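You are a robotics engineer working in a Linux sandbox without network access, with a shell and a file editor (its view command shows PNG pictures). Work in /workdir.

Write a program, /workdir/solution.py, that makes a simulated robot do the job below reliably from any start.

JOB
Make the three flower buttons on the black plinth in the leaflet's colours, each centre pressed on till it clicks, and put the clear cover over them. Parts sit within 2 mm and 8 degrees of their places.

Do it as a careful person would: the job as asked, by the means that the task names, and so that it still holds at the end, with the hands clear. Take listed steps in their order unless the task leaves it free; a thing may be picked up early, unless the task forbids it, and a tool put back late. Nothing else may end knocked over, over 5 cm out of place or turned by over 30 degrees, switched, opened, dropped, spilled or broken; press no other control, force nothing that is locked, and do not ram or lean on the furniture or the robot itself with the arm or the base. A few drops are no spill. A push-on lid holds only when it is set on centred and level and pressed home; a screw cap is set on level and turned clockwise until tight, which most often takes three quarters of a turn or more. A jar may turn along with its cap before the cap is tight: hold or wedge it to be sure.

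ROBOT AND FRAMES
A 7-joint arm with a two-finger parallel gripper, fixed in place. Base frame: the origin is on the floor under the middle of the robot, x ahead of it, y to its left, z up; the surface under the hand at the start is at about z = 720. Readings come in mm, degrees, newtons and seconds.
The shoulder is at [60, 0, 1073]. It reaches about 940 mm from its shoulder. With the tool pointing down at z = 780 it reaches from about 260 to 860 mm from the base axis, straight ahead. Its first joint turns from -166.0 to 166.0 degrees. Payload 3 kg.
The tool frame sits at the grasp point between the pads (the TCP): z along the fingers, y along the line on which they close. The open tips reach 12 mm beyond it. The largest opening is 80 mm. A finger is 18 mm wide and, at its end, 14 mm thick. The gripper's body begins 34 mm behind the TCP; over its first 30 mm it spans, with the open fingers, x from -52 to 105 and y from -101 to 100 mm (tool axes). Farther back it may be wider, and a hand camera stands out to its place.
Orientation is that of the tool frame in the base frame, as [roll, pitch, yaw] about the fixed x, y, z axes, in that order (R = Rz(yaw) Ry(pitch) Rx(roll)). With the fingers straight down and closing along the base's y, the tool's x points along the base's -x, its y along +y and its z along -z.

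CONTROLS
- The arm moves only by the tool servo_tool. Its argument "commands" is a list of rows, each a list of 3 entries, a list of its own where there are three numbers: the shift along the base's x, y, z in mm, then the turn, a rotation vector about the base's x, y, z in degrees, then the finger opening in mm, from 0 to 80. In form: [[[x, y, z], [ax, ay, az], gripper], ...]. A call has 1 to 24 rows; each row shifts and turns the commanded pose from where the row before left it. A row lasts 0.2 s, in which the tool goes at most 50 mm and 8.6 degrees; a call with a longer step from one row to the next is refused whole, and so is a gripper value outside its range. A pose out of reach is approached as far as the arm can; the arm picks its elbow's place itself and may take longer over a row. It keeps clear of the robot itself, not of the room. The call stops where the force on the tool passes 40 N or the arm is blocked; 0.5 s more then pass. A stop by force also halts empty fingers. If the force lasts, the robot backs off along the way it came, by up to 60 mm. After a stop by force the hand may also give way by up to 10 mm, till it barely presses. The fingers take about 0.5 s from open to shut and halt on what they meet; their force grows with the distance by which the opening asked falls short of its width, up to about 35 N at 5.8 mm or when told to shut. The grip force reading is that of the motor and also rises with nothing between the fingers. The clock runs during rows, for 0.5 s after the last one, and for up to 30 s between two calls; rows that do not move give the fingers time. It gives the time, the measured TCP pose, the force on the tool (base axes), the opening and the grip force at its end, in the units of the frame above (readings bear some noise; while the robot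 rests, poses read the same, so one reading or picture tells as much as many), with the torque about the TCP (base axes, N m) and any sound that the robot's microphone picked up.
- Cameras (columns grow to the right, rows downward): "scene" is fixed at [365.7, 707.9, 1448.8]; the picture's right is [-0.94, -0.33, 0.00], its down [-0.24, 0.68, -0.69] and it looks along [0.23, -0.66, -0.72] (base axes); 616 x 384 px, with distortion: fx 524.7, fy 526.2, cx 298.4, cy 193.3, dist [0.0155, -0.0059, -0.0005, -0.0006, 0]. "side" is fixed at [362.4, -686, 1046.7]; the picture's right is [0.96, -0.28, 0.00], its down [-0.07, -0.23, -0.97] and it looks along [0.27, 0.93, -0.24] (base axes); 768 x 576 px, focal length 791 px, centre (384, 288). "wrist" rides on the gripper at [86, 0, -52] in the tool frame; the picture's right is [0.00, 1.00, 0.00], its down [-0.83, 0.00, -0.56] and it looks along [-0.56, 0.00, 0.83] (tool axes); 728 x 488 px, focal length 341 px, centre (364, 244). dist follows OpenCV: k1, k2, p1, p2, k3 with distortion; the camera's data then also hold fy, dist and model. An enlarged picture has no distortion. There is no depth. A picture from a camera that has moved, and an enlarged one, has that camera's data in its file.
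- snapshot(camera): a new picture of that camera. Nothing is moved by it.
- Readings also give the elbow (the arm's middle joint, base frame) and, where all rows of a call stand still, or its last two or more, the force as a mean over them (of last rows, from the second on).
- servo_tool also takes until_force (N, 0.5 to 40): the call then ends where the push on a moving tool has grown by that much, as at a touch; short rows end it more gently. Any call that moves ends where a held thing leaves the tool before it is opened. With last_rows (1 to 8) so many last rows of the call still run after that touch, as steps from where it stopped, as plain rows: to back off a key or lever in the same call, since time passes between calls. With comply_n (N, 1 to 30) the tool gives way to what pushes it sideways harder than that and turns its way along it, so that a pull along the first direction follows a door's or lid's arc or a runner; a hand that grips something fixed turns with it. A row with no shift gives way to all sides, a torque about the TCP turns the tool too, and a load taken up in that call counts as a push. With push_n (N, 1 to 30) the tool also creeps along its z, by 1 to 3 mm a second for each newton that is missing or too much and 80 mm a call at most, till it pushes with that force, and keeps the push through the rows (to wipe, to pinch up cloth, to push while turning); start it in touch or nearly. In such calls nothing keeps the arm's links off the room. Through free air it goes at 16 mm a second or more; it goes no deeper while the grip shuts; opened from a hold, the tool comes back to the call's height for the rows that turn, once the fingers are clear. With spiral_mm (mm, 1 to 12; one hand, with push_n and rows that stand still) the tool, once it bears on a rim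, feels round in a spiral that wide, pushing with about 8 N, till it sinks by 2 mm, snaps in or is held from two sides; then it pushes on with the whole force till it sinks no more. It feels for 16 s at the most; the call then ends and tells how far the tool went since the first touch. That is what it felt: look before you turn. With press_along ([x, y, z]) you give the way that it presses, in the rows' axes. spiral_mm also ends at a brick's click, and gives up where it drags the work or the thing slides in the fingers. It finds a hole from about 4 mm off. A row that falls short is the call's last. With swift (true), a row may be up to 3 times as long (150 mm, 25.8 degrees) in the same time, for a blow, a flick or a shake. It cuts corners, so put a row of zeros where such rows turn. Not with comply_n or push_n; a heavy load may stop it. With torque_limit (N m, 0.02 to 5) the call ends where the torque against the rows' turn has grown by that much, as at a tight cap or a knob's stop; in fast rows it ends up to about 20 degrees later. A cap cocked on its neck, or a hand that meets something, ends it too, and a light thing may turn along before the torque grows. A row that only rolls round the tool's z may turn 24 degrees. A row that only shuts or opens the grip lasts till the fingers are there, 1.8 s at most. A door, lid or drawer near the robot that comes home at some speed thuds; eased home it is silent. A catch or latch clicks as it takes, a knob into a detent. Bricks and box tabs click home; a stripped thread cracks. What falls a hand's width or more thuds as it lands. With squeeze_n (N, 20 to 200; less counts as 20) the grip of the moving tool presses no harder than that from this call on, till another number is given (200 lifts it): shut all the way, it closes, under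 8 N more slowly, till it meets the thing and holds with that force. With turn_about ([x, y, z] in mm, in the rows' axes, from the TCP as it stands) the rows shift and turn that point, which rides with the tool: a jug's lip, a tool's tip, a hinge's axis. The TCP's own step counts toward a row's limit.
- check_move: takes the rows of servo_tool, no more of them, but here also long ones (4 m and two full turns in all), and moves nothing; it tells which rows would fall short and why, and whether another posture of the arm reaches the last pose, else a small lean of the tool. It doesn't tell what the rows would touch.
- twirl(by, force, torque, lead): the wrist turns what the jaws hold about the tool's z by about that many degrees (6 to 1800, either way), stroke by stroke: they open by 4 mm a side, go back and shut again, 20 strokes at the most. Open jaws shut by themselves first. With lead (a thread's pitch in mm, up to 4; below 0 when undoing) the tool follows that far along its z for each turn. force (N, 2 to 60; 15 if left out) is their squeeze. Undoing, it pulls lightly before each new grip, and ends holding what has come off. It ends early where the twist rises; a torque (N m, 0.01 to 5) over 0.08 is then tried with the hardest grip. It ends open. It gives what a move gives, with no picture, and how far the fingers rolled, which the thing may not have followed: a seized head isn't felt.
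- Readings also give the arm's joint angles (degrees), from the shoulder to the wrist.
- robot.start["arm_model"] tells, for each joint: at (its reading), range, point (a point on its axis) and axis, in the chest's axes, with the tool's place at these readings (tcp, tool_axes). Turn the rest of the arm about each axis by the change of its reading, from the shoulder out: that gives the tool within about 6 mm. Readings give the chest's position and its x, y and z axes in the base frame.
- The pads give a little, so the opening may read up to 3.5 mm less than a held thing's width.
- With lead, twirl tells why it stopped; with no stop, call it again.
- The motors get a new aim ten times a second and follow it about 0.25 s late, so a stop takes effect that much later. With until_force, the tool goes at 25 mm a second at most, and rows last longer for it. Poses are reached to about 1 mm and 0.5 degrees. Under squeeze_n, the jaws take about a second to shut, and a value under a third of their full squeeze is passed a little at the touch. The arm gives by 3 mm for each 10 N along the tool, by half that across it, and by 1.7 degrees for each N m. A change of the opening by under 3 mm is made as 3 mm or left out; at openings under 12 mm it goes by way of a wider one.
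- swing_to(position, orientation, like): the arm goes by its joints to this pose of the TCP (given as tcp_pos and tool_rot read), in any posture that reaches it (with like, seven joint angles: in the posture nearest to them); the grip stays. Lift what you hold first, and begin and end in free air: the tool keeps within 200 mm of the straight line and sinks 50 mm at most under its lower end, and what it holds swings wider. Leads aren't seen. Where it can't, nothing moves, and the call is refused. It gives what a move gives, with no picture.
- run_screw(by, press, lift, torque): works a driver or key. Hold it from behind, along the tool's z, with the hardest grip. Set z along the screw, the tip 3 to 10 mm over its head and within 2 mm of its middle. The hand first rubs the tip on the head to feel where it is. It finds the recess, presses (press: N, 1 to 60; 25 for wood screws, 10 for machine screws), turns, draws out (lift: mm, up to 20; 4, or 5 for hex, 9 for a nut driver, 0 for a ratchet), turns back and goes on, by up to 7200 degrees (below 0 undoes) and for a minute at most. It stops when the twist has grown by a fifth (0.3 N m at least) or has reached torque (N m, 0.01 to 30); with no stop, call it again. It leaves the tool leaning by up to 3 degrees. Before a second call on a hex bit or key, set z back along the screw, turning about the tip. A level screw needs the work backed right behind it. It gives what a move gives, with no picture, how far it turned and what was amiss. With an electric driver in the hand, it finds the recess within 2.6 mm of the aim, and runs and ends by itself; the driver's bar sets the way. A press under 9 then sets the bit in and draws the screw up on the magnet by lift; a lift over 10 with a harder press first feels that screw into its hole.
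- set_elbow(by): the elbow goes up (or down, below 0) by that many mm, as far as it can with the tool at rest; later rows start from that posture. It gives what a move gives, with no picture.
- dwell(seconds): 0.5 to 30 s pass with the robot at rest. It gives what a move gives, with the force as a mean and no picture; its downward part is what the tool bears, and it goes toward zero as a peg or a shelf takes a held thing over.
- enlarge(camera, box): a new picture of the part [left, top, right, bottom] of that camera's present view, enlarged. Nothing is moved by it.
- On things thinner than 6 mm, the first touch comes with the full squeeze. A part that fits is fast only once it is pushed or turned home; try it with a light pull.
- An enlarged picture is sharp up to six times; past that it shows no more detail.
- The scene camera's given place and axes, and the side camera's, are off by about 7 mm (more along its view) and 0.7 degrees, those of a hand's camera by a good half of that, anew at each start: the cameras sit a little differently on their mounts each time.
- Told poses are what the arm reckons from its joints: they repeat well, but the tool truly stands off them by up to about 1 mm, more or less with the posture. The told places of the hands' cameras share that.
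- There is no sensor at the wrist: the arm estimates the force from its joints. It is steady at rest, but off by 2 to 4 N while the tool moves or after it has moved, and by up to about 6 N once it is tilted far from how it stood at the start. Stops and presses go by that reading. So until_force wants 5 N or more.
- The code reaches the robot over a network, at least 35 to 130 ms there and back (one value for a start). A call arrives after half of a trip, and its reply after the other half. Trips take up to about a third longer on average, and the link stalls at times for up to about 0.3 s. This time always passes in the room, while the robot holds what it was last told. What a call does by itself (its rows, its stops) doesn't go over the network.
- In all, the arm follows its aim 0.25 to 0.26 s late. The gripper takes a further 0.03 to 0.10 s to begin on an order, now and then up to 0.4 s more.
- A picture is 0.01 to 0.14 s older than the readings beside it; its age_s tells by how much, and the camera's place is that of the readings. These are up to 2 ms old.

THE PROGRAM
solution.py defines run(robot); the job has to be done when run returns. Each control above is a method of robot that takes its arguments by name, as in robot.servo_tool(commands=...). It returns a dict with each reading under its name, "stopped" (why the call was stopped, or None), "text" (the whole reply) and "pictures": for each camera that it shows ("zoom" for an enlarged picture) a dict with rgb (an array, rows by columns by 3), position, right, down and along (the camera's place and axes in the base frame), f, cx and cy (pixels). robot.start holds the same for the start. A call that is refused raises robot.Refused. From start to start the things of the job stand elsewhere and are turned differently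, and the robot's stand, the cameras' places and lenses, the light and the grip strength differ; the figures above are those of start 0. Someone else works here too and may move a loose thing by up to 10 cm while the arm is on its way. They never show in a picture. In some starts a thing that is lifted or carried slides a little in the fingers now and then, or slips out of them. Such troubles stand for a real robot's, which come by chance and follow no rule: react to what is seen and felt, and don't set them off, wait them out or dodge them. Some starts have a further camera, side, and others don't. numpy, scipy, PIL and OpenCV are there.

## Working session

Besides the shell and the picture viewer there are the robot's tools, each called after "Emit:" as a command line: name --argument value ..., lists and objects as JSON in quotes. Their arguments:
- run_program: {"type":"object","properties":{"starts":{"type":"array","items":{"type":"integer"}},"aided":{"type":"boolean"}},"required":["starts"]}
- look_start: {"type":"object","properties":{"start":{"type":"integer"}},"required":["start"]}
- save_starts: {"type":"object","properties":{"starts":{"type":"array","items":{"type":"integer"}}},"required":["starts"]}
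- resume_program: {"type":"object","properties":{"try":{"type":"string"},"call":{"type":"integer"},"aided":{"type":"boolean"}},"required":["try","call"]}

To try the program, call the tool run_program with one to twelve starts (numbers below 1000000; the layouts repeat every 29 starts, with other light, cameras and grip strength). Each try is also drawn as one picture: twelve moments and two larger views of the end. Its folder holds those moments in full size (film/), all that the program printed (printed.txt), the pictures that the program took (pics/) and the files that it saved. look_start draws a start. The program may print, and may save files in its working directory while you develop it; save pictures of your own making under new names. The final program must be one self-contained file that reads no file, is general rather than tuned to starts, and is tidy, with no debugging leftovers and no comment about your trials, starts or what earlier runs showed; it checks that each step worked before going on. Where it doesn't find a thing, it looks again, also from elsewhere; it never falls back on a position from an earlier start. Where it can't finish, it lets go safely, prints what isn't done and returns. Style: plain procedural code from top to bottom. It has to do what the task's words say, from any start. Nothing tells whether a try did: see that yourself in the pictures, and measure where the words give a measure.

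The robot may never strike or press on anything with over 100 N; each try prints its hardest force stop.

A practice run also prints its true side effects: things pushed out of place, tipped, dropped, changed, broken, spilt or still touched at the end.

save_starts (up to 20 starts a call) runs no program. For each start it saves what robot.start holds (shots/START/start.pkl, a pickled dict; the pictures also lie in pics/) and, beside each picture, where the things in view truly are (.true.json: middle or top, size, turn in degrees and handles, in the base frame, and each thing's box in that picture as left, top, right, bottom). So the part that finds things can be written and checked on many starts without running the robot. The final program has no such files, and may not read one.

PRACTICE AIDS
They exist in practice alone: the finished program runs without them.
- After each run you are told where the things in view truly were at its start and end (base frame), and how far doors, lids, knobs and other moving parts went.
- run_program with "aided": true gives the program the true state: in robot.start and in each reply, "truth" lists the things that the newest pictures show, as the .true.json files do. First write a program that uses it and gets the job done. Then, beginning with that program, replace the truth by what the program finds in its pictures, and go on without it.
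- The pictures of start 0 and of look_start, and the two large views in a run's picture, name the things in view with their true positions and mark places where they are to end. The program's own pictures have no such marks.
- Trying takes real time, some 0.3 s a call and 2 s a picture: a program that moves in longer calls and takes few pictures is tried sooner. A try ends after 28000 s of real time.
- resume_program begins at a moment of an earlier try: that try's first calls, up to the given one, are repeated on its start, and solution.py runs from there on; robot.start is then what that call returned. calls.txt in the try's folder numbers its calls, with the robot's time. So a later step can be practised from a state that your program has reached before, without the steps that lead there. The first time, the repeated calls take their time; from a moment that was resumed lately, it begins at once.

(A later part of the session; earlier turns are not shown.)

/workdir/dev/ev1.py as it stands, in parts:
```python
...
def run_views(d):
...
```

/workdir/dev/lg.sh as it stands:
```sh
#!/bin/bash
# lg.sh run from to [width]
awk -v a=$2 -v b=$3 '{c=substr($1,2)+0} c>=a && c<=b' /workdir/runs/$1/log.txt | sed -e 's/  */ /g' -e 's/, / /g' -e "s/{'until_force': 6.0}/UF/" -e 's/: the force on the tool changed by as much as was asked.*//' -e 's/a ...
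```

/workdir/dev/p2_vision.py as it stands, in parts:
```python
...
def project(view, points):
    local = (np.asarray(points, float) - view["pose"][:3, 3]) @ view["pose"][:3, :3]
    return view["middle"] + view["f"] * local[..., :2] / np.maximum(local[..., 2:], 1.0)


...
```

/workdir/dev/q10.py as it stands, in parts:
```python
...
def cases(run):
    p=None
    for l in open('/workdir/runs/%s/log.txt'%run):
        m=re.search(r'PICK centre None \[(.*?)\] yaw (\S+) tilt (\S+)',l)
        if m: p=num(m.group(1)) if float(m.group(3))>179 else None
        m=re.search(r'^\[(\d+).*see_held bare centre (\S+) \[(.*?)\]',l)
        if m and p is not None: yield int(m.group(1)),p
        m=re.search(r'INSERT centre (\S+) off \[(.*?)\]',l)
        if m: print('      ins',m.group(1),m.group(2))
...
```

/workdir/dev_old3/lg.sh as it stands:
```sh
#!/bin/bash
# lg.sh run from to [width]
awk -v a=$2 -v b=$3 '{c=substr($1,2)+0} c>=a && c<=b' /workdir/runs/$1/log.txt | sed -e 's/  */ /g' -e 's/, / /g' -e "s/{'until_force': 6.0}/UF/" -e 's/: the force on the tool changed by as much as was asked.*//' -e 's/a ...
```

Emit:
run_program --starts '[89,90,91,92,94,95,96,97,98,99]' --aided true

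```text
start 89: the program ran to its end; ended at 558 s after 418 calls; force stops 0; side effects: none; picture: runs/049_start89/film.png
truly, at the start (base frame, mm): sample plinth middle [761.0, 124.0, 733.0], turned -4.0 degrees; button back middle [561.0, -46.0, 730.0], turned 47.0 degrees; large orange petal ring middle [709.0, 417.0, 742.0], turned -68.0 degrees; small white petal ring middle [805.0, 381.0, 742.0], turned -37.0 degrees; button back middle [765.0, 238.0, 730.0], turned 143.0 degrees; large pink petal ring middle [778.0, 445.0, 742.0], turned -51.0 degrees; small yellow petal ring middle [666.0, 325.0, 742.0], turned -20.0 degrees; button back middle [805.0, 0.0, 730.0], turned 38.0 degrees; large green petal ring middle [640.0, 389.0, 742.0], turned -34.0 degrees; small red petal ring middle [735.0, 353.0, 742.0], turned -3.0 degrees; clear cover middle [583.0, 148.0, 737.0], turned -93.0 degrees; button centre middle [719.0, 216.0, 725.0], turned 105.0 degrees; button centre middle [863.0, 42.0, 725.0], turned -18.0 degrees; button centre middle [824.0, 200.0, 725.0], turned -25.0 degrees; green sieve middle [630.0, -157.0, 734.0], turned -81.0 degrees; orange sieve middle [630.0, -277.0, 734.0], turned -96.0 degrees
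truly, at the end (base frame, mm): sample plinth middle [761.0, 124.0, 733.0], turned -4.0 degrees; button back middle [706.0, 127.0, 751.0], turned 73.0 degrees; large orange petal ring middle [706.0, 126.0, 751.0], turned -77.0 degrees; small white petal ring middle [707.0, 126.0, 754.0], turned -40.0 degrees; button back middle [816.0, 121.0, 751.0], turned 132.0 degrees; large pink petal ring middle [761.0, 123.0, 751.0], turned -75.0 degrees; small yellow petal ring middle [762.0, 123.0, 754.0], turned -39.0 degrees; button back middle [761.0, 124.0, 751.0], turned 133.0 degrees; large green petal ring middle [817.0, 121.0, 751.0], turned -3.0 degrees; small red petal ring middle [817.0, 120.0, 754.0], turned -39.0 degrees; clear cover middle [760.0, 125.0, 757.0], turned 176.0 degrees; button centre middle [706.0, 127.0, 761.0], turned 94.0 degrees; button centre middle [816.0, 121.0, 761.0], turned -11.0 degrees; button centre middle [761.0, 124.0, 761.0], turned -29.0 degrees; parts rail middle [739.0, 32.0, 729.0], turned 2.0 degrees; green sieve middle [630.0, -157.0, 734.0], turned -81.0 degrees

start 90: the program ran to its end; ended at 607 s after 432 calls; force stops 0; side effects: none; picture: runs/049_start90/film.png
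truly, at the start (base frame, mm): sample plinth middle [698.0, 102.0, 733.0], turned -91.0 degrees; button back middle [697.0, -130.0, 730.0], turned 171.0 degrees; large orange petal ring middle [715.0, 322.0, 742.0], turned -87.0 degrees; small white petal ring middle [794.0, 257.0, 742.0], turned -56.0 degrees; button back middle [595.0, 30.0, 730.0], turned -74.0 degrees; large pink petal ring middle [790.0, 326.0, 742.0], turned -70.0 degrees; small yellow petal ring middle [645.0, 249.0, 742.0], turned -39.0 degrees; button back middle [591.0, -21.0, 730.0], turned -40.0 degrees; large green petal ring middle [641.0, 318.0, 742.0], turned -53.0 degrees; small red petal ring middle [720.0, 253.0, 742.0], turned -22.0 degrees; clear cover middle [806.0, 85.0, 737.0], turned -95.0 degrees; button centre middle [474.0, 92.0, 725.0], turned 80.0 degrees; button centre middle [550.0, 34.0, 725.0], turned 68.0 degrees; button centre middle [694.0, -112.0, 725.0], turned -66.0 degrees; peg board middle [717.0, 289.0, 733.0], turned -87.0 degrees
truly, at the end (base frame, mm): sample plinth middle [699.0, 102.0, 733.0], turned -91.0 degrees; button back middle [699.0, 47.0, 751.0], turned -103.0 degrees; large orange petal ring middle [700.0, 156.0, 751.0], turned -91.0 degrees; small white petal ring middle [701.0, 157.0, 754.0], turned 17.0 degrees; button back middle [700.0, 157.0, 751.0], turned -78.0 degrees; large pink petal ring middle [701.0, 102.0, 751.0], turned -19.0 degrees; small yellow petal ring middle [701.0, 102.0, 754.0], turned 17.0 degrees; button back middle [699.0, 102.0, 751.0], turned -33.0 degrees; large green petal ring middle [700.0, 46.0, 751.0], turned -19.0 degrees; small red petal ring middle [699.0, 47.0, 754.0], turned 17.0 degrees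; clear cover middle [699.0, 101.0, 757.0], turned -91.0 degrees; button centre middle [699.0, 47.0, 761.0], turned 81.0 degrees; button centre middle [700.0, 157.0, 761.0], turned 74.0 degrees; button centre middle [699.0, 102.0, 761.0], turned 14.0 degrees; parts rail middle [715.0, -45.0, 729.0], turned 0.0 degrees; green sieve middle [630.0, -207.0, 734.0], turned -81.0 degrees

start 91: the program ran to its end; ended at 1341 s after 660 calls; force stops 0; side effects: none; picture: runs/049_start91/film.png
truly, at the start (base frame, mm): sample plinth middle [695.0, 10.0, 733.0], turned -90.0 degrees; button back middle [823.0, -170.0, 730.0], turned 102.0 degrees; large orange petal ring middle [733.0, 225.0, 742.0], turned -88.0 degrees; small white petal ring middle [811.0, 158.0, 742.0], turned -57.0 degrees; button back middle [587.0, 125.0, 730.0], turned 115.0 degrees; large pink petal ring middle [808.0, 228.0, 742.0], turned -71.0 degrees; small yellow petal ring middle [661.0, 153.0, 742.0], turned -40.0 degrees; button back middle [713.0, -188.0, 730.0], turned -48.0 degrees; large green petal ring middle [659.0, 222.0, 742.0], turned -54.0 degrees; small red petal ring middle [736.0, 156.0, 742.0], turned -23.0 degrees; clear cover middle [820.0, 10.0, 737.0], turned -92.0 degrees; button centre middle [549.0, 19.0, 725.0], turned 176.0 degrees; button centre middle [617.0, -79.0, 725.0], turned -157.0 degrees; button centre middle [760.0, 38.0, 725.0], turned 160.0 degrees
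truly, at the end (base frame, mm): sample plinth middle [695.0, 10.0, 733.0], turned -90.0 degrees; button back middle [695.0, -45.0, 751.0], turned 102.0 degrees; large orange petal ring middle [697.0, 64.0, 751.0], turned -18.0 degrees; small white petal ring middle [547.0, -176.0, 721.0], turned 171.0 degrees; button back middle [695.0, 65.0, 751.0], turned 108.0 degrees; large pink petal ring middle [694.0, 10.0, 751.0], turned -162.0 degrees; small yellow petal ring middle [663.0, 153.0, 742.0], turned -39.0 degrees; button back middle [695.0, 10.0, 751.0], turned 28.0 degrees; large green petal ring middle [694.0, -45.0, 751.0], turned -163.0 degrees; small red petal ring middle [738.0, 157.0, 742.0], turned -22.0 degrees; clear cover middle [819.0, -19.0, 737.0], turned -85.0 degrees; button centre middle [549.0, 19.0, 725.0], turned 176.0 degrees; button centre middle [617.0, -79.0, 725.0], turned -157.0 degrees; button centre middle [760.0, 38.0, 725.0], turned 160.0 degrees; green sieve middle [630.0, -307.0, 734.0], turned -81.0 degrees; parts rail middle [715.0, -145.0, 729.0], turned 0.0 degrees
Not done: button 1: small white ring
Not done: button 2: small yellow ring
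Not done: button 3: small red ring
Not done: button 1: centre
Not done: button 2: centre
Not done: button 3: centre
Not done: the cover

start 92: the program ran to its end; ended at 465 s after 381 calls; force stops 0; side effects: none; picture: runs/049_start92/film.png
truly, at the start (base frame, mm): sample plinth middle [699.0, 56.0, 733.0], turned -91.0 degrees; button back middle [626.0, -23.0, 730.0], turned 57.0 degrees; large orange petal ring middle [650.0, 326.0, 742.0], turned -91.0 degrees; small white petal ring middle [725.0, 256.0, 742.0], turned -60.0 degrees; button back middle [606.0, 92.0, 730.0], turned 8.0 degrees; large pink petal ring middle [726.0, 325.0, 742.0], turned -74.0 degrees; small yellow petal ring middle [575.0, 258.0, 742.0], turned -43.0 degrees; button back middle [579.0, 186.0, 730.0], turned 88.0 degrees; large green petal ring middle [576.0, 327.0, 742.0], turned -57.0 degrees; small red petal ring middle [650.0, 257.0, 742.0], turned -26.0 degrees; clear cover middle [817.0, 32.0, 737.0], turned -92.0 degrees; button centre middle [765.0, -139.0, 725.0], turned 140.0 degrees; button centre middle [619.0, -141.0, 725.0], turned 138.0 degrees; button centre middle [595.0, -85.0, 725.0], turned 112.0 degrees; peg board middle [650.0, 293.0, 733.0], turned -91.0 degrees
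truly, at the end (base frame, mm): sample plinth middle [700.0, 56.0, 733.0], turned -91.0 degrees; button back middle [701.0, 111.0, 751.0], turned 79.0 degrees; large orange petal ring middle [701.0, 110.0, 751.0], turned -90.0 degrees; small white petal ring middle [702.0, 111.0, 754.0], turned 18.0 degrees; button back middle [700.0, 56.0, 751.0], turned 8.0 degrees; large pink petal ring middle [701.0, 55.0, 751.0], turned -19.0 degrees; small yellow petal ring middle [700.0, 56.0, 754.0], turned 17.0 degrees; button back middle [699.0, 1.0, 751.0], turned 76.0 degrees; large green petal ring middle [701.0, 0.0, 751.0], turned -19.0 degrees; small red petal ring middle [700.0, 1.0, 754.0], turned 17.0 degrees; clear cover middle [700.0, 56.0, 757.0], turned -90.0 degrees; button centre middle [700.0, 56.0, 761.0], turned -143.0 degrees; button centre middle [701.0, 111.0, 761.0], turned 129.0 degrees; button centre middle [699.0, 1.0, 761.0], turned 122.0 degrees; parts rail middle [715.0, -95.0, 729.0], turned 0.0 degrees; green sieve middle [630.0, -257.0, 734.0], turned -81.0 degrees

start 94: the program ran to its end; ended at 452 s after 370 calls; force stops 0; side effects: none; picture: runs/049_start94/film.png
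truly, at the start (base frame, mm): sample plinth middle [558.0, 225.0, 733.0], turned 29.0 degrees; button back middle [733.0, -21.0, 730.0], turned 75.0 degrees; large orange petal ring middle [668.0, 471.0, 742.0], turned -105.0 degrees; small white petal ring middle [723.0, 385.0, 742.0], turned -74.0 degrees; button back middle [815.0, 94.0, 730.0], turned 168.0 degrees; large pink petal ring middle [741.0, 452.0, 742.0], turned -88.0 degrees; small yellow petal ring middle [578.0, 424.0, 742.0], turned -57.0 degrees; button back middle [550.0, 93.0, 730.0], turned 61.0 degrees; large green petal ring middle [596.0, 491.0, 742.0], turned -71.0 degrees; small red petal ring middle [651.0, 404.0, 742.0], turned -40.0 degrees; clear cover middle [736.0, 182.0, 737.0], turned -89.0 degrees; button centre middle [682.0, 11.0, 725.0], turned 135.0 degrees; button centre middle [801.0, -22.0, 725.0], turned 96.0 degrees; button centre middle [785.0, 45.0, 725.0], turned -7.0 degrees; orange sieve middle [580.0, -227.0, 734.0], turned -96.0 degrees; green sieve middle [580.0, -107.0, 734.0], turned -81.0 degrees
truly, at the end (base frame, mm): sample plinth middle [558.0, 225.0, 733.0], turned 29.0 degrees; button back middle [606.0, 252.0, 751.0], turned 105.0 degrees; large orange petal ring middle [510.0, 198.0, 751.0], turned -113.0 degrees; small white petal ring middle [510.0, 198.0, 754.0], turned -77.0 degrees; button back middle [558.0, 226.0, 751.0], turned -165.0 degrees; large pink petal ring middle [557.0, 225.0, 751.0], turned -115.0 degrees; small yellow petal ring middle [558.0, 225.0, 754.0], turned -79.0 degrees; button back middle [510.0, 199.0, 751.0], turned 71.0 degrees; large green petal ring middle [606.0, 251.0, 751.0], turned -113.0 degrees;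 small red petal ring middle [607.0, 252.0, 754.0], turned -5.0 degrees; clear cover middle [558.0, 225.0, 757.0], turned -151.0 degrees; button centre middle [606.0, 252.0, 761.0], turned 64.0 degrees; button centre middle [510.0, 199.0, 761.0], turned 113.0 degrees; button centre middle [558.0, 226.0, 761.0], turned 13.0 degrees; parts rail middle [665.0, 55.0, 729.0], turned 0.0 degrees; peg board middle [659.0, 440.0, 733.0], turned -105.0 degrees

start 95: the program ran to its end; ended at 490 s after 389 calls; force stops 0; side effects: none; picture: runs/049_start95/film.png
truly, at the start (base frame, mm): sample plinth middle [723.0, 122.0, 733.0], turned 89.0 degrees; button back middle [649.0, 45.0, 730.0], turned -76.0 degrees; large orange petal ring middle [717.0, 367.0, 742.0], turned -99.0 degrees; small white petal ring middle [780.0, 286.0, 742.0], turned -68.0 degrees; button back middle [633.0, 130.0, 730.0], turned 175.0 degrees; large pink petal ring middle [791.0, 355.0, 742.0], turned -82.0 degrees; small yellow petal ring middle [632.0, 311.0, 742.0], turned -51.0 degrees; button back middle [610.0, -58.0, 730.0], turned -49.0 degrees; large green petal ring middle [644.0, 379.0, 742.0], turned -65.0 degrees; small red petal ring middle [707.0, 299.0, 742.0], turned -34.0 degrees; clear cover middle [838.0, 136.0, 737.0], turned -109.0 degrees; button centre middle [852.0, 9.0, 725.0], turned 12.0 degrees; button centre middle [918.0, -41.0, 725.0], turned 3.0 degrees; button centre middle [536.0, -109.0, 725.0], turned 136.0 degrees; parts rail middle [765.0, -45.0, 729.0], turned 0.0 degrees
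truly, at the end (base frame, mm): sample plinth middle [723.0, 122.0, 733.0], turned 89.0 degrees; button back middle [723.0, 67.0, 751.0], turned -82.0 degrees; large orange petal ring middle [723.0, 66.0, 751.0], turned -55.0 degrees; small white petal ring middle [723.0, 67.0, 754.0], turned -19.0 degrees; button back middle [724.0, 177.0, 751.0], turned 174.0 degrees; large pink petal ring middle [723.0, 122.0, 751.0], turned -127.0 degrees; small yellow petal ring middle [724.0, 122.0, 754.0], turned -18.0 degrees; button back middle [723.0, 123.0, 751.0], turned -35.0 degrees; large green petal ring middle [725.0, 177.0, 751.0], turned 19.0 degrees; small red petal ring middle [725.0, 177.0, 754.0], turned -19.0 degrees; clear cover middle [723.0, 122.0, 757.0], turned -91.0 degrees; button centre middle [724.0, 177.0, 761.0], turned -28.0 degrees; button centre middle [723.0, 67.0, 761.0], turned -168.0 degrees; button centre middle [723.0, 123.0, 761.0], turned 153.0 degrees; peg board middle [712.0, 335.0, 733.0], turned -99.0 degrees; parts rail middle [765.0, -45.0, 729.0], turned 0.0 degrees

start 96: the program ran to its end; ended at 464 s after 357 calls; force stops 0; side effects: none; picture: runs/049_start96/film.png
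truly, at the start (base frame, mm): sample plinth middle [510.0, 114.0, 733.0], turned 170.0 degrees; button back middle [595.0, -91.0, 730.0], turned -7.0 degrees; large orange petal ring middle [555.0, 360.0, 742.0], turned -53.0 degrees; small white petal ring middle [657.0, 349.0, 742.0], turned -22.0 degrees; button back middle [760.0, -118.0, 730.0], turned -95.0 degrees; large pink petal ring middle [615.0, 405.0, 742.0], turned -36.0 degrees; small yellow petal ring middle [537.0, 260.0, 742.0], turned -5.0 degrees; button back middle [530.0, -41.0, 730.0], turned -30.0 degrees; large green petal ring middle [495.0, 316.0, 742.0], turned -19.0 degrees; small red petal ring middle [597.0, 305.0, 742.0], turned 12.0 degrees; clear cover middle [777.0, 167.0, 737.0], turned -90.0 degrees; button centre middle [664.0, 53.0, 725.0], turned -150.0 degrees; button centre middle [715.0, 7.0, 725.0], turned 147.0 degrees; button centre middle [806.0, -15.0, 725.0], turned 19.0 degrees; peg board middle [574.0, 334.0, 733.0], turned -53.0 degrees
truly, at the end (base frame, mm): sample plinth middle [510.0, 114.0, 733.0], turned 170.0 degrees; button back middle [565.0, 105.0, 751.0], turned 75.0 degrees; large orange petal ring middle [566.0, 104.0, 751.0], turned -45.0 degrees; small white petal ring middle [565.0, 104.0, 754.0], turned -81.0 degrees; button back middle [456.0, 124.0, 751.0], turned -75.0 degrees; large pink petal ring middle [511.0, 113.0, 751.0], turned -45.0 degrees; small yellow petal ring middle [511.0, 113.0, 754.0], turned -9.0 degrees; button back middle [510.0, 114.0, 751.0], turned -15.0 degrees; large green petal ring middle [457.0, 123.0, 751.0], turned -45.0 degrees; small red petal ring middle [457.0, 124.0, 754.0], turned -9.0 degrees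; clear cover middle [509.0, 114.0, 757.0], turned 170.0 degrees; button centre middle [456.0, 124.0, 761.0], turned -140.0 degrees; button centre middle [510.0, 114.0, 761.0], turned 83.0 degrees; button centre middle [565.0, 105.0, 761.0], turned 36.0 degrees; peg board middle [574.0, 334.0, 733.0], turned -53.0 degrees; parts rail middle [665.0, -45.0, 729.0], turned 0.0 degrees

start 97: the program ran to its end; ended at 441 s after 359 calls; force stops 0; side effects: none; picture: runs/049_start97/film.png
truly, at the start (base frame, mm): sample plinth middle [634.0, 115.0, 733.0], turned -96.0 degrees; button back middle [807.0, 0.0, 730.0], turned 0.0 degrees; large orange petal ring middle [575.0, 373.0, 742.0], turned -77.0 degrees; small white petal ring middle [665.0, 323.0, 742.0], turned -46.0 degrees; button back middle [732.0, -82.0, 730.0], turned -83.0 degrees; large pink petal ring middle [648.0, 390.0, 742.0], turned -60.0 degrees; small yellow petal ring middle [519.0, 288.0, 742.0], turned -29.0 degrees; button back middle [511.0, 13.0, 730.0], turned 143.0 degrees; large green petal ring middle [503.0, 356.0, 742.0], turned -43.0 degrees; small red petal ring middle [592.0, 306.0, 742.0], turned -12.0 degrees; clear cover middle [761.0, 152.0, 737.0], turned -77.0 degrees; button centre middle [816.0, -147.0, 725.0], turned 70.0 degrees; button centre middle [549.0, 158.0, 725.0], turned 136.0 degrees; button centre middle [710.0, 13.0, 725.0], turned 129.0 degrees; parts rail middle [665.0, -45.0, 729.0], turned 0.0 degrees; green sieve middle [580.0, -207.0, 734.0], turned -81.0 degrees
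truly, at the end (base frame, mm): sample plinth middle [634.0, 115.0, 733.0], turned -96.0 degrees; button back middle [634.0, 115.0, 751.0], turned 18.0 degrees; large orange petal ring middle [638.0, 168.0, 751.0], turned -95.0 degrees; small white petal ring middle [639.0, 169.0, 754.0], turned 13.0 degrees; button back middle [628.0, 60.0, 751.0], turned 9.0 degrees; large pink petal ring middle [635.0, 114.0, 751.0], turned -24.0 degrees; small yellow petal ring middle [634.0, 114.0, 754.0], turned 12.0 degrees; button back middle [639.0, 169.0, 751.0], turned 150.0 degrees; large green petal ring middle [629.0, 59.0, 751.0], turned -23.0 degrees; small red petal ring middle [629.0, 60.0, 754.0], turned 13.0 degrees; clear cover middle [633.0, 114.0, 757.0], turned 84.0 degrees; button centre middle [639.0, 169.0, 761.0], turned 96.0 degrees; button centre middle [628.0, 60.0, 761.0], turned 131.0 degrees; button centre middle [634.0, 115.0, 761.0], turned 86.0 degrees; parts rail middle [665.0, -45.0, 729.0], turned 0.0 degrees; green sieve middle [580.0, -207.0, 734.0], turned -81.0 degrees

start 98: the program ran to its end; ended at 495 s after 372 calls; force stops 0; side effects: none; picture: runs/049_start98/film.png
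truly, at the start (base frame, mm): sample plinth middle [467.0, -66.0, 733.0], turned 90.0 degrees; button back middle [523.0, -206.0, 730.0], turned 104.0 degrees; large orange petal ring middle [607.0, 188.0, 742.0], turned -128.0 degrees; small white petal ring middle [624.0, 87.0, 742.0], turned -97.0 degrees; button back middle [682.0, -170.0, 730.0], turned -17.0 degrees; large pink petal ring middle [666.0, 142.0, 742.0], turned -111.0 degrees; small yellow petal ring middle [505.0, 178.0, 742.0], turned -80.0 degrees; button back middle [647.0, 14.0, 730.0], turned 65.0 degrees; large green petal ring middle [548.0, 234.0, 742.0], turned -94.0 degrees; small red petal ring middle [565.0, 133.0, 742.0], turned -63.0 degrees; clear cover middle [771.0, 7.0, 737.0], turned -93.0 degrees; button centre middle [658.0, -69.0, 725.0], turned 131.0 degrees; button centre middle [779.0, -209.0, 725.0], turned -63.0 degrees; button centre middle [653.0, -23.0, 725.0], turned -97.0 degrees; green sieve middle [580.0, -307.0, 734.0], turned -81.0 degrees; parts rail middle [722.0, -140.0, 729.0], turned -2.0 degrees
truly, at the end (base frame, mm): sample plinth middle [467.0, -66.0, 733.0], turned 90.0 degrees; button back middle [467.0, -66.0, 751.0], turned 118.0 degrees; large orange petal ring middle [466.0, -121.0, 751.0], turned 162.0 degrees; small white petal ring middle [467.0, -122.0, 754.0], turned -162.0 degrees; button back middle [468.0, -121.0, 751.0], turned 78.0 degrees; large pink petal ring middle [466.0, -66.0, 751.0], turned 163.0 degrees; small yellow petal ring middle [466.0, -67.0, 754.0], turned -161.0 degrees; button back middle [467.0, -11.0, 751.0], turned -26.0 degrees; large green petal ring middle [465.0, -11.0, 751.0], turned 163.0 degrees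; small red petal ring middle [466.0, -11.0, 754.0], turned -161.0 degrees; clear cover middle [467.0, -67.0, 757.0], turned 90.0 degrees; button centre middle [467.0, -66.0, 761.0], turned 134.0 degrees; button centre middle [468.0, -121.0, 761.0], turned -68.0 degrees; button centre middle [467.0, -11.0, 761.0], turned -48.0 degrees; peg board middle [587.0, 162.0, 733.0], turned -128.0 degrees; parts rail middle [722.0, -140.0, 729.0], turned -2.0 degrees

start 99: the program ran to its end; ended at 431 s after 352 calls; force stops 0; side effects: none; picture: runs/049_start99/film.png
truly, at the start (base frame, mm): sample plinth middle [652.0, 124.0, 733.0], turned -86.0 degrees; button back middle [527.0, -23.0, 730.0], turned -112.0 degrees; large orange petal ring middle [653.0, 389.0, 742.0], turned -91.0 degrees; small white petal ring middle [728.0, 318.0, 742.0], turned -60.0 degrees; button back middle [798.0, -12.0, 730.0], turned 161.0 degrees; large pink petal ring middle [729.0, 388.0, 742.0], turned -74.0 degrees; small yellow petal ring middle [578.0, 320.0, 742.0], turned -43.0 degrees; button back middle [576.0, 101.0, 730.0], turned 71.0 degrees; large green petal ring middle [579.0, 390.0, 742.0], turned -57.0 degrees; small red petal ring middle [653.0, 320.0, 742.0], turned -26.0 degrees; clear cover middle [765.0, 112.0, 737.0], turned -97.0 degrees; button centre middle [736.0, -98.0, 725.0], turned 137.0 degrees; button centre middle [497.0, 122.0, 725.0], turned -173.0 degrees; button centre middle [506.0, 18.0, 725.0], turned -169.0 degrees; green sieve middle [580.0, -207.0, 734.0], turned -81.0 degrees; parts rail middle [665.0, -45.0, 729.0], turned 0.0 degrees
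truly, at the end (base frame, mm): sample plinth middle [652.0, 124.0, 733.0], turned -86.0 degrees; button back middle [649.0, 178.0, 751.0], turned -88.0 degrees; large orange petal ring middle [649.0, 178.0, 751.0], turned -86.0 degrees; small white petal ring middle [649.0, 179.0, 754.0], turned 22.0 degrees; button back middle [656.0, 69.0, 751.0], turned 177.0 degrees; large pink petal ring middle [653.0, 124.0, 751.0], turned -13.0 degrees; small yellow petal ring middle [653.0, 124.0, 754.0], turned 23.0 degrees; button back middle [653.0, 124.0, 751.0], turned 68.0 degrees; large green petal ring middle [657.0, 68.0, 751.0], turned -14.0 degrees; small red petal ring middle [657.0, 69.0, 754.0], turned 22.0 degrees; clear cover middle [652.0, 123.0, 757.0], turned -86.0 degrees; button centre middle [653.0, 124.0, 761.0], turned -156.0 degrees; button centre middle [656.0, 69.0, 761.0], turned 178.0 degrees; button centre middle [649.0, 178.0, 761.0], turned -135.0 degrees; parts rail middle [665.0, -45.0, 729.0], turned 0.0 degrees; green sieve middle [580.0, -207.0, 734.0], turned -81.0 degrees
```

```bash
cd /workdir/dev && python3 sm.py 049 | cut -c1-200; cat ev.sh; ./ev.sh 049_start91 | head -120 | cut -c1-170
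```

```text
049_start89 L2 done 13 cpu 82 t558 snaps3 OK13 y1 | 65:pick-back 68:INSP-back 82:surv 140:ins-large 162:SLIP 164:place-large 177:S+
049_start90 L3 done 13 cpu 103 t606 snaps3 OK13 y0 | 33:surv 164:ins-large 198:ins-small 374:place-cover 387:S+ 403:ins-cover
049_start91 L4 done 6 cpu 333 t1341 snaps0 BAD small white(241,-147,-33 y9 t180) small yellow(-144,-33,-12 y15 t0) small red(-202,42,-12 y32 t0) +4 | 120:ins-large 170:SLIP 172:place-small 185:S+ 193:
049_start92 L5 done 13 cpu 49 t464 snaps3 OK13 y1 | 171:ins-small 336:draw 340:pick-cover
049_start94 L7 done 13 cpu 49 t452 snaps3 OK13 y2 | 284:ins-centre 297:ins-centre 315:STOP
049_start95 L8 done 13 cpu 50 t490 snaps3 OK13 y2 | 121:ins-large 131:ins-large 164:ins-large 177:ins-large 188:STOP
049_start96 L9 done 13 cpu 46 t464 snaps3 OK13 y1 | 315:draw 319:pick-cover
049_start97 L10 done 13 cpu 49 t441 snaps3 OK13 y1 | 
049_start98 L11 done 13 cpu 62 t495 snaps3 OK13 y1 | 30:SLIP 32:place-back 45:S+ 45:FINISH+ 326:draw 330:pick-cover
049_start99 L12 done 13 cpu 48 t431 snaps3 OK13 y1 | 
#!/bin/bash
# ev.sh run [from to]: events only
./lg.sh $1 ${2:-0} ${3:-99999} 400 | grep -E "NOTE|PICK|PLACE|INSERT|SURVEY|END|heard|passed its limit|plan cover None" | grep -v "LEAVE" | sed -e 's/ F \[.*!!/ !!/' -e 's/tilt 180.0//' | uniq -f2 | cut -c1-${4:-140}
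[13 18s] SURVEY plinth [695. 9.88 746.47] yaw 90.0 tilt 0.0 False [('b' 588 125) ('b' 714 -188) ('b' 825 -171) ('lo' 732 226) ('lp' 808 228)
[25 62s] PICK back None [-0.39 0. 13.28] yaw 180.0 
[38 77s] INSERT back True off [-0.07 -0.13 0.77] F [3.2 0. 1.5]
[41 80s] PLACE back None 0 True
[50 94s] PICK back None [ 0.18 0. 13.09] yaw 90.0 
[61 109s] INSERT back True off [-0.15 0.1 0.71] F [2. 0.2 2.4]
[64 112s] PLACE back None 1 True
[71 122s] PICK back None [ 0.55 0. 13.31] yaw 172.5 
[78 132s] INSERT back True off [0.14 0.32 0.53] F [ 2.8 -1. 2.9]
[81 135s] PLACE back None 2 True
[89 147s] PICK large orange [-0.07 1.15 9.07] yaw 126.0 
[97 158s] INSERT large True off [ 0.6 0.75 -0.2 ] F [3.3 0.7 3.1]
[100 161s] PLACE large orange 0 True
[107 172s] PICK large pink [0.29 1.15 8.72] yaw -162.0 
[120 188s] INSERT large False off [ 0.29 -0.24 10.68] F [ 1.6 -0.2 2.8]
[134 207s] INSERT large True off [ 0.02 -0.41 0.47] F [2.3 0.6 1.4]
[137 210s] PLACE large pink 1 True
[143 220s] PICK large green [0.57 1.15 8.54] yaw -162.0 
[158 239s] INSERT large True off [-0.36 -0.2 0.26] F [ 2.9 -1.5 1.2]
[161 242s] PLACE large green 2 True
[167 252s] PICK small white [ 0.35 -0.85 9.74] yaw 162.0 
[170 256s] NOTE LOST [('small' 'white' 0)] [764.87 120.5 783.96]
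[172 259s] PLACE small white 0 False
[185 300s] NOTE SEARCH+ small [781. 103.52 719.9 ] yaw 66.1 tilt 3.8 TRUE [([781.0 104.0 721.0] -76.0 0)]
[193 322s] PICK small white None
[207 363s] NOTE SEARCH+ small [788.42 118.37 720.52] yaw 59.8 tilt 0.0 TRUE [([788.0 119.0 721.0] -84.0 0)]
[213 382s] PICK small white None
[227 423s] NOTE SEARCH+ small [788.39 119.03 720.71] yaw 59.5 tilt 0.1 TRUE [([788.0 119.0 721.0] -84.0 0)]
[230 440s] s15 {'push_n': 6.0 'press_along': [0.0 0.0 -1.0]} g0 [763.4 76.2 735.1] [-180.0 0.1 -89.9] !! heard: thud
[231 441s] NOTE DRAG small [788.39 119.03 720.71] yaw 59.5 tilt 0.1 TRUE [([774.0 92.0 721.0] -82.0 0)]
[245 484s] NOTE SEARCH+ small [774.95 92.53 720.82] yaw 62.0 tilt 0.1 TRUE [([774.0 92.0 721.0] -82.0 0)]
[251 504s] PICK small white [-0.45 -0.85 11.08] yaw 90.0 
[261 519s] INSERT small False off [ 0.72 -0.25 7.22] F [1.3 1.3 0.4]
[269 526s] NOTE LOST [('small' 'white' 0)] [695.49 62.96 766.04]
[269 526s] INSERT small False off [ 0.24 0.23 11.14] F [ 2.8 -0.1 0.5]
[272 530s] PLACE small white 0 False
[285 573s] NOTE SEARCH+ small [697.61 59.8 758.97] yaw 16.1 tilt 153.4 TRUE [([698.0 61.0 761.0] 16.0 27)]
[303 608s] NOTE TURN small [ 579.68 -175.47 769.03] yaw -115.7 tilt 51.5
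[318 654s] NOTE SEARCH+ small [ 547.93 -174.14 720.65] yaw 30.9  TRUE [([548.0 -174.0 721.0] -40.0 0)]
[337 686s] NOTE TURN small [ 583.41 -178.22 769.95] yaw -115.4 tilt 75.0
[352 731s] NOTE SEARCH+ small [ 560.29 -159.58 720.95] yaw 34.2 tilt 179.9 TRUE [([560.0 -159.0 721.0] -37.0 180)]
[371 764s] NOTE TURN small [ 583.19 -178.11 770.14] yaw -115.2 tilt 74.9
[386 808s] NOTE SEARCH+ small [ 560.71 -165.74 720.04] yaw 44.7 tilt 178.5 TRUE [([561.0 -165.0 721.0] -28.0 0)]
[396 825s] NOTE TURN small [ 560.69 -166.62 721.05] yaw 43.6 tilt 179.0
[413 874s] NOTE SEARCH+ small [ 560.15 -165.53 720.7 ] yaw 43.6 tilt 179.9 TRUE [([561.0 -165.0 721.0] -28.0 0)]
[417 892s] NOTE DRAG small [ 560.15 -165.53 720.7 ] yaw 43.6 tilt 179.9 TRUE [([530.0 -185.0 721.0] -31.0 0)]
[431 930s] NOTE SEARCH+ small [ 530.01 -184.89 720.8 ] yaw 41.1 tilt 179.9 TRUE [([530.0 -185.0 721.0] -31.0 0)]
[450 963s] NOTE TURN small [ 579.41 -184.57 764.81] yaw -154.7 tilt 75.1
[465 1009s] NOTE SEARCH+ small [ 616.83 -177.6 732.14] yaw 14.6 tilt 88.9 TRUE [([616.0 -177.0 734.0] -5.0 90)]
[474 1026s] NOTE TURN small [ 615.88 -177.4 730.65] yaw 14.5 tilt 91.2
[488 1067s] NOTE SEARCH+ small [ 621.73 -224.71 720.24] yaw 28.4  TRUE [([621.0 -225.0 721.0] -116.0 180)]
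[505 1097s] NOTE TURN small [ 586.17 -171.61 769.59] yaw -85.3 tilt 75.0
[520 1143s] NOTE SEARCH+ small [ 563.73 -179.63 720.31] yaw 8.8  TRUE [([563.0 -178.0 721.0] 81.0 0)]
[537 1174s] NOTE TURN small [ 585.68 -171.6 769.72] yaw -85.3 tilt 74.9
[552 1220s] NOTE SEARCH+ small [ 559.16 -171.08 720.66] yaw -1.3  TRUE [([558.0 -171.0 721.0] -147.0 180)]
[570 1252s] NOTE TURN small [ 585.3 -171.69 770.16] yaw -84.8 tilt 74.9
[585 1300s] NOTE SEARCH+ small [ 556.72 -177.66 720.6 ] yaw 2.3 tilt 179.9 TRUE [([557.0 -176.0 721.0] 77.0 0)]
[601 1330s] NOTE TURN small [ 585.69 -171.51 769.3 ] yaw -85.8 tilt 74.9
[606 1341s] END done 6 cpu 333
```

```bash
cd /workdir/dev && sed -n '/^def rim_shading/,/^def /p' p2_vision.py && cat ev1.py && grep -n "shading\|face" debug.py; ls q*.py | tr '\n' ' '
```

```text
def rim_shading(views, kind, pose):
    """How much more the brightness of a ring's upper face bends near the petals' rims than farther in; None if no view shows it."""
    offset, radius = PETALS[kind]
    petals, profiles = np.repeat(np.arange(5) * 72.0, 3), []
    arcs = direction((petals + np.tile([-40.0, 0.0, 40.0], 5))[:, None] + np.linspace(-14.0, 14.0, 15))
    face = offset * direction(petals)[:, None, None] + (radius - np.arange(1.0, 5.0, 0.2))[:, None, None] * arcs[:, None] + [0, 0, 1.5]
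    for view in views:
        points = apply(fit([view], kind, pose, ONE_VIEW, (0.8, 0.5, 0.4)), face)
        if unit(view["pose"][:3, 3] - pose[:3, 3]) @ pose[:3, 2] > 0.6:
            profiles.extend(sample(tones(view, "plain")[..., 0], project(view, points)).mean(2)[in_sight(view, points[:, 0, 7])])
    if not profiles:
        return None
    light = gaussian_filter1d(profiles, 0.8, axis=1, mode="nearest")
    bends = np.percentile(abs(light[:, :-6] - 2 * light[:, 3:-3] + light[:, 6:]), 75, axis=0)
    return float(bends[2] - bends[11:].mean())


def agreement(views, kind, pose):
# reload a run's views offline
exec(open('/workdir/dev/off.py').read())
def run_views(d):
    L=pickle.load(open(d+'/log.pkl','rb')); files=sorted(glob.glob(d+'/pics/*.png')); files=[f for f in files if 'zoom' in f or 'wrist' in f]
    by={}
    for f in files:
        j=json.load(open(f[:-4]+'.json')); by.setdefault(tuple(np.round(j['position'],1))+(round(j['f']),round(j['cx'])),f)
    for k in ("mount","leaflet","camera","middle","plinth","table tint"):
        if L.get(k) is not None: state[k]=L[k]
    def get(n):
        v=dict(L['views'][n]); f=by[tuple(np.round(v['told'][:3,3],1))+(round(v['f']),round(v['middle'][0]+.5))]
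        v['rgb']=cv2.imread(f)[:,:,::-1].copy(); v['file']=f; v['n']=n
        state['built']=v['built'] if 'built' in v else [(k,s) for k,c,s in STEPS[:v['done']]]
        return v
    return L,get
75:_wrap("rim_shading", lambda out, *a: _say('shading', out))
q1.py q10.py q11.py q12.py q13.py q2.py q3.py q4.py q5.py q6.py q7.py q8.py q9.py 
```

```bash
cd /workdir/dev && ./lg.sh 049_start91 170 606 200 | grep -i "shading" | cut -c1-100; cat q13.py | head -40; sed -n 1,99p debug.py | cut -c1-220 | sed -n '1,40p'
```

```text
[185 300s] shading 0.03601948544383049
[207 363s] shading 0.050139427185058594
[227 423s] shading 0.03280210494995117
[245 484s] shading 0.028341133147478104
[285 573s] shading 0.0013755161780864
[318 654s] shading -0.0004979770164936781
[352 731s] shading -0.0009571711998432875
[386 808s] shading -0.001199563266709447
[413 874s] shading -0.0008195240516215563
[431 930s] shading -0.0006337165832519531
[465 1009s] shading None
[488 1067s] shading -0.00020694732666015625
[520 1143s] shading -0.0004372596740722656
[552 1220s] shading -0.0011008579749614
[585 1300s] shading -0.0004080135840922594
exec(open('/workdir/dev/ev1.py').read())
L,get=run_views('/workdir/runs/048_start84'); ns=sorted(n for n in L['views'] if n>265)[:12]; print(ns)
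ims=[]
for k in (0,3,6):
  vs=[get(n) for n in ns[k:k+3]]
  for sg in (90,-90):
    T=shift(674,-33,748.5)@turn(z=7)@turn(x=sg)@shift(z=17)
    s,p=best_fit(vs,'cover',[T],3.0,RESTING); print(k,sg,'%.2f'%s,show(p@shift(z=-17)),['%.2f'%best_fit([v],'cover',[p],1.0,ONE_VIEW)[0] for v in vs])
    if k==3: ims+=[draw(v,'cover',p) for v in vs]
sheet(ims,'t.png',3,460)


# ======== development logging
import time as _time, sys as _sys
np.set_printoptions(precision=2, suppress=True, linewidth=200)
_log = {"calls": 0, "ims": [], "t": 0}
def _show(p): return None if p is None else '%s yaw %.1f tilt %.1f' % (p[:3, 3], bearing(p[:3, 0]), np.degrees(np.arccos(np.clip(p[2, 2], -1, 1))))
def _say(*a):
    with open("log.txt", "a") as f: print('[%d %.0fs]' % (_log["calls"], _log["t"]), *a, file=f)
class _Spy:
    def __init__(s, r): s._r = r; s.start = r.start; s.Refused = r.Refused
    def __getattr__(s, n):
        def f(**k):
            out = getattr(s._r, n)(**k); _log["calls"] += 1; _log["t"] = out.get("t", _log["t"]) if isinstance(out, dict) else _log["t"]
            if isinstance(out, dict) and out.get("truth"): _log.setdefault("truths", []).append((_log["calls"], out["truth"]))
            if n == "servo_tool":
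                lines = [l for l in out["text"].split("\n") if l.split(":")[0] not in ("t","tcp_pos","tool_rot","ft_force","moment","opening","finger_force","joint angles","elbow","chest position","chest axes","mean forc
                _say('   servo', len(k["commands"]), {a: b for a, b in k.items() if a != "commands"} or '', 'g%.0f' % k["commands"][-1][2], out["tcp_pos"], out["tool_rot"], 'F', out["ft_force"], 'o', out["opening"], 'J',
            if n in ("swing_to", "check_move", "set_elbow"): _say('   ' + n, out.get("tcp_pos"), out.get("joint angles"), out["text"][:100] if n == "check_move" else out["stopped"])
            return out
        return f
def _wrap(name, after):
    inner = globals()[name]
    def f(*a, **k):
        out = inner(*a, **k); after(out, *a, **k); return out
    globals()[name] = f
def _caller():
    for depth in range(3, 8):
        who = _sys._getframe(depth).f_code.co_name
        if who[0] != "<" and who not in ("f", "seated_fit"): return who
def _drawn(who, score, views, kind, pose):
    _say('agree', who, kind, '%.2f' % score, _show(pose), '| tool', _show(inverse(views[-1]["tool"]) @ pose), 'pic', views[-1].get("n"))
    _log.setdefault("fits", []).append((who, kind, score, pose, [v.get("n") for v in views]))
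    im = views[-1]["rgb"].copy()
    for u in visible_outline(views[-1], kind, pose)[1]: cv2.circle(im, tuple(np.round(u * 16).astype(int).tolist()), 26, (0, 255, 0), -1, cv2.LINE_AA, 4)
    im = cv2.resize(im, (485, 325), interpolation=cv2.INTER_AREA)
    cv2.putText(im, '%d %s %s %.2f' % (_log["calls"], who, kind, score), (3, 34), 0, 0.5, (255, 255, 0), 1)
    cv2.imwrite('fit_%04d_%d_%s_%s.jpg' % (_log["calls"], len(_log["ims"]), who, kind.replace(" ", "")), im[:, :, ::-1]); _log["ims"].append(0)
def _agreed(out, views, kind, pose):
    who = _caller()
```

```bash
cd /workdir/dev && cat > q14.py <<'E'
exec(open('/workdir/dev/ev1.py').read())
L,get=run_views('/workdir/runs/049_start91'); ns=sorted(L['views'])
print([n for n in ns if 175<n<360])
ims=[]
for call,P in ((245,[774,92,721]),(318,[548,-174,721]),(352,[560,-159,721])):
    sel=[n for n in ns if n<=call][-3:]
    for n in sel:
        v=get(n); u=project(v,np.array([P],float))[0]; 
        r=int(v['f']*20/np.linalg.norm(v['pose'][:3,3]-P)); x,y=np.round(u).astype(int)
        im=cv2.getRectSubPix(v['rgb'],(2*r,2*r),(float(x),float(y))); print(n,r,im[r//2:r*3//2,r//2:r*3//2].reshape(-1,3).max(0),np.median(im[r//2:r*3//2,r//2:r*3//2].reshape(-1,3),0))
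        ims.append(cv2.resize(im,(330,330),interpolation=cv2.INTER_CUBIC))
cv2.imwrite('t.png',np.vstack([np.hstack(ims[i:i+3]) for i in (0,3,6)])[:,:,::-1])
E
python3 q14.py
```

```text
[176, 178, 181, 183, 185, 188, 196, 198, 200, 203, 205, 207, 210, 216, 218, 220, 223, 225, 227, 234, 236, 238, 241, 243, 245, 248, 255, 256, 257, 265, 266, 267, 274, 276, 278, 281, 283, 285, 288, 307, 309, 311, 314, 316, 318, 326, 341, 343, 345, 348, 350, 352, 359]
241 114 [255 235 230] [233. 210. 203.]
243 113 [231 210 204] [209. 191. 185.]
245 114 [255 255 252] [254. 237. 231.]
314 131 [255 255 255] [254. 254. 254.]
316 122 [255 255 255] [254. 254. 254.]
318 115 [255 255 255] [254. 254. 254.]
348 128 [255 255 255] [254. 254. 254.]
350 120 [255 255 255] [254. 254. 254.]
352 114 [255 255 255] [254. 254. 254.]
```

View /workdir/dev/t.png

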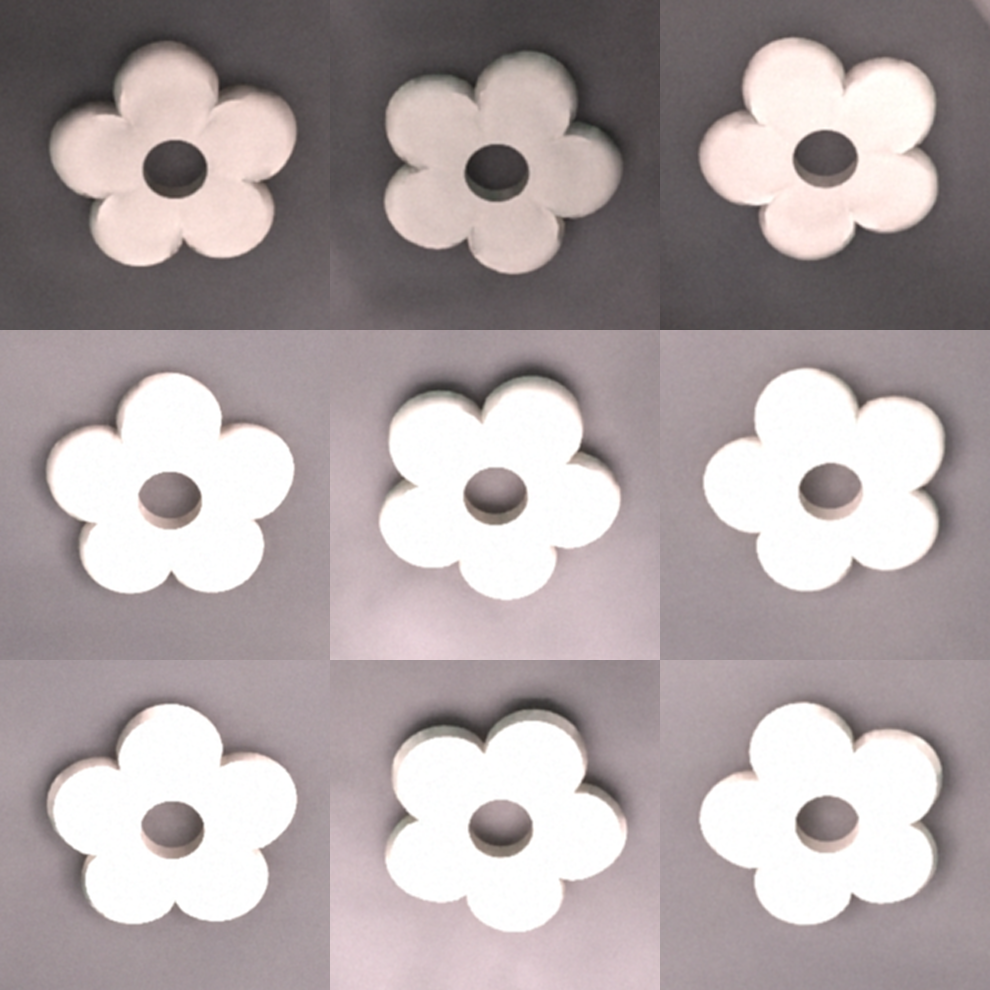

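```bash
cd /workdir/dev && sed -n '/^def tones/,/^def /p;/^def look(/,/^def /p;/^def look_at(/,/^def /p;/^def ring_outline(/,/^def /p' p2_vision.py p3_motion.py; grep -n "PETALS =" p*.py; cat > q15.py <<'E'
exec(open('/workdir/dev/ev1.py').read())
L,get=run_views('/workdir/runs/049_start91'); ns=sorted(L['views'])
ims=[cv2.resize(get(n)['rgb'],(364,244),interpolation=cv2.INTER_AREA) for n in (234,236,238,241,243,245,307,309,311,314,316,318)]
cv2.imwrite('t.png',np.vstack([np.hstack(ims[i:i+3]) for i in (0,3,6,9)])[:,:,::-1])
E
python3 q15.py; ls -d ../runs/*/log.pkl | wc -l; grep -l "shading" ../runs/*/log.txt | tr '\n' ' ' | sed 's#../runs/##g;s#/log.txt##g'
```

```text
def tones(view, kind):
    """Log brightness and two colour shares, weighted for the edges of this kind of thing."""
    if "tones" not in view:
        rgb = cv2.GaussianBlur(view["rgb"].astype(np.float32), (0, 0), 0.8) + 10.0
        total = rgb.sum(2)
        view["tones"] = np.dstack([np.log(total), (rgb[..., 0] - rgb[..., 1]) / total,
                                   (rgb[..., 1] - rgb[..., 2]) / total])
    weights = (0.35, 4.0, 4.0) if kind in PETALS else (1.0, 1.5, 1.5)
    return view["tones"] * np.float32(weights)


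def edge_field(image, blur, faint):
def ring_outline(eye, kind):
    offset, radius = PETALS[kind]
    rounding = 1.4
    petals = np.repeat(np.arange(5) * 72.0, 17)
    angles = petals + np.tile(np.linspace(-72, 72, 17), 5)
    spine = offset * direction(petals) + (radius - rounding) * direction(angles)
    along = direction(angles + 90)
    outward = unit(np.cross(along, eye - spine)) * np.sign(eye[2])
    return np.c_[spine + rounding * outward, along, np.zeros(len(spine))]


def silhouette(surface, eye, count, sign=0.0):
def look(points, margin):
    """The views (one or none) that the hand camera gives of these points, enlarged."""
    lens = state["lens"]
    pixels = project({**lens, "pose": state["tool"] @ state["camera"] @ state["mount"]}, points)
    distance = np.linalg.norm(np.mean(points, 0) - apply(state["tool"], state["camera"][:3, 3]))
    size = np.array(lens["size"], float)
    low, high = pixels.min(0) - margin * lens["f"] / distance, pixels.max(0) + margin * lens["f"] / distance
    low, high = np.clip(low, 0, size), np.clip(high, 0, size)
    if (high - low < 6).any():
        return []
    half = size / 2 * np.clip(((high - low) / size).max(), 1 / 6, 1.0)
    middle = np.clip((low + high) / 2, half, size - half)
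    box = [int(round(v)) for v in (*(middle - half), *(middle + half))]
    return [hand_view(state["robot"].enlarge(camera="wrist", box=box)["pictures"]["zoom"])]


def look_at(kind, pose, margin=6.0):
def look_at(kind, pose, margin=6.0):
    return look(apply(pose, corners_of(kind)), margin)


def viewpoint(point, height, ahead, turned=0.0):
p1_geom.py:38:PETALS = {"large": (12.35, 8.65), "small": (8.9, 6.1)}
137
032_start45 032_start47 032_start50 033_start44 033_start47 033_start53 033_start54 034_start51 034_start53 034_start55 034_start56 034_start57 035_start44 035_start56 035_start57 036_start58 036_start64 036_start66 036_start67 036_start69 037_start60 038_start71 044_start74 049_start89 049_start91 
```

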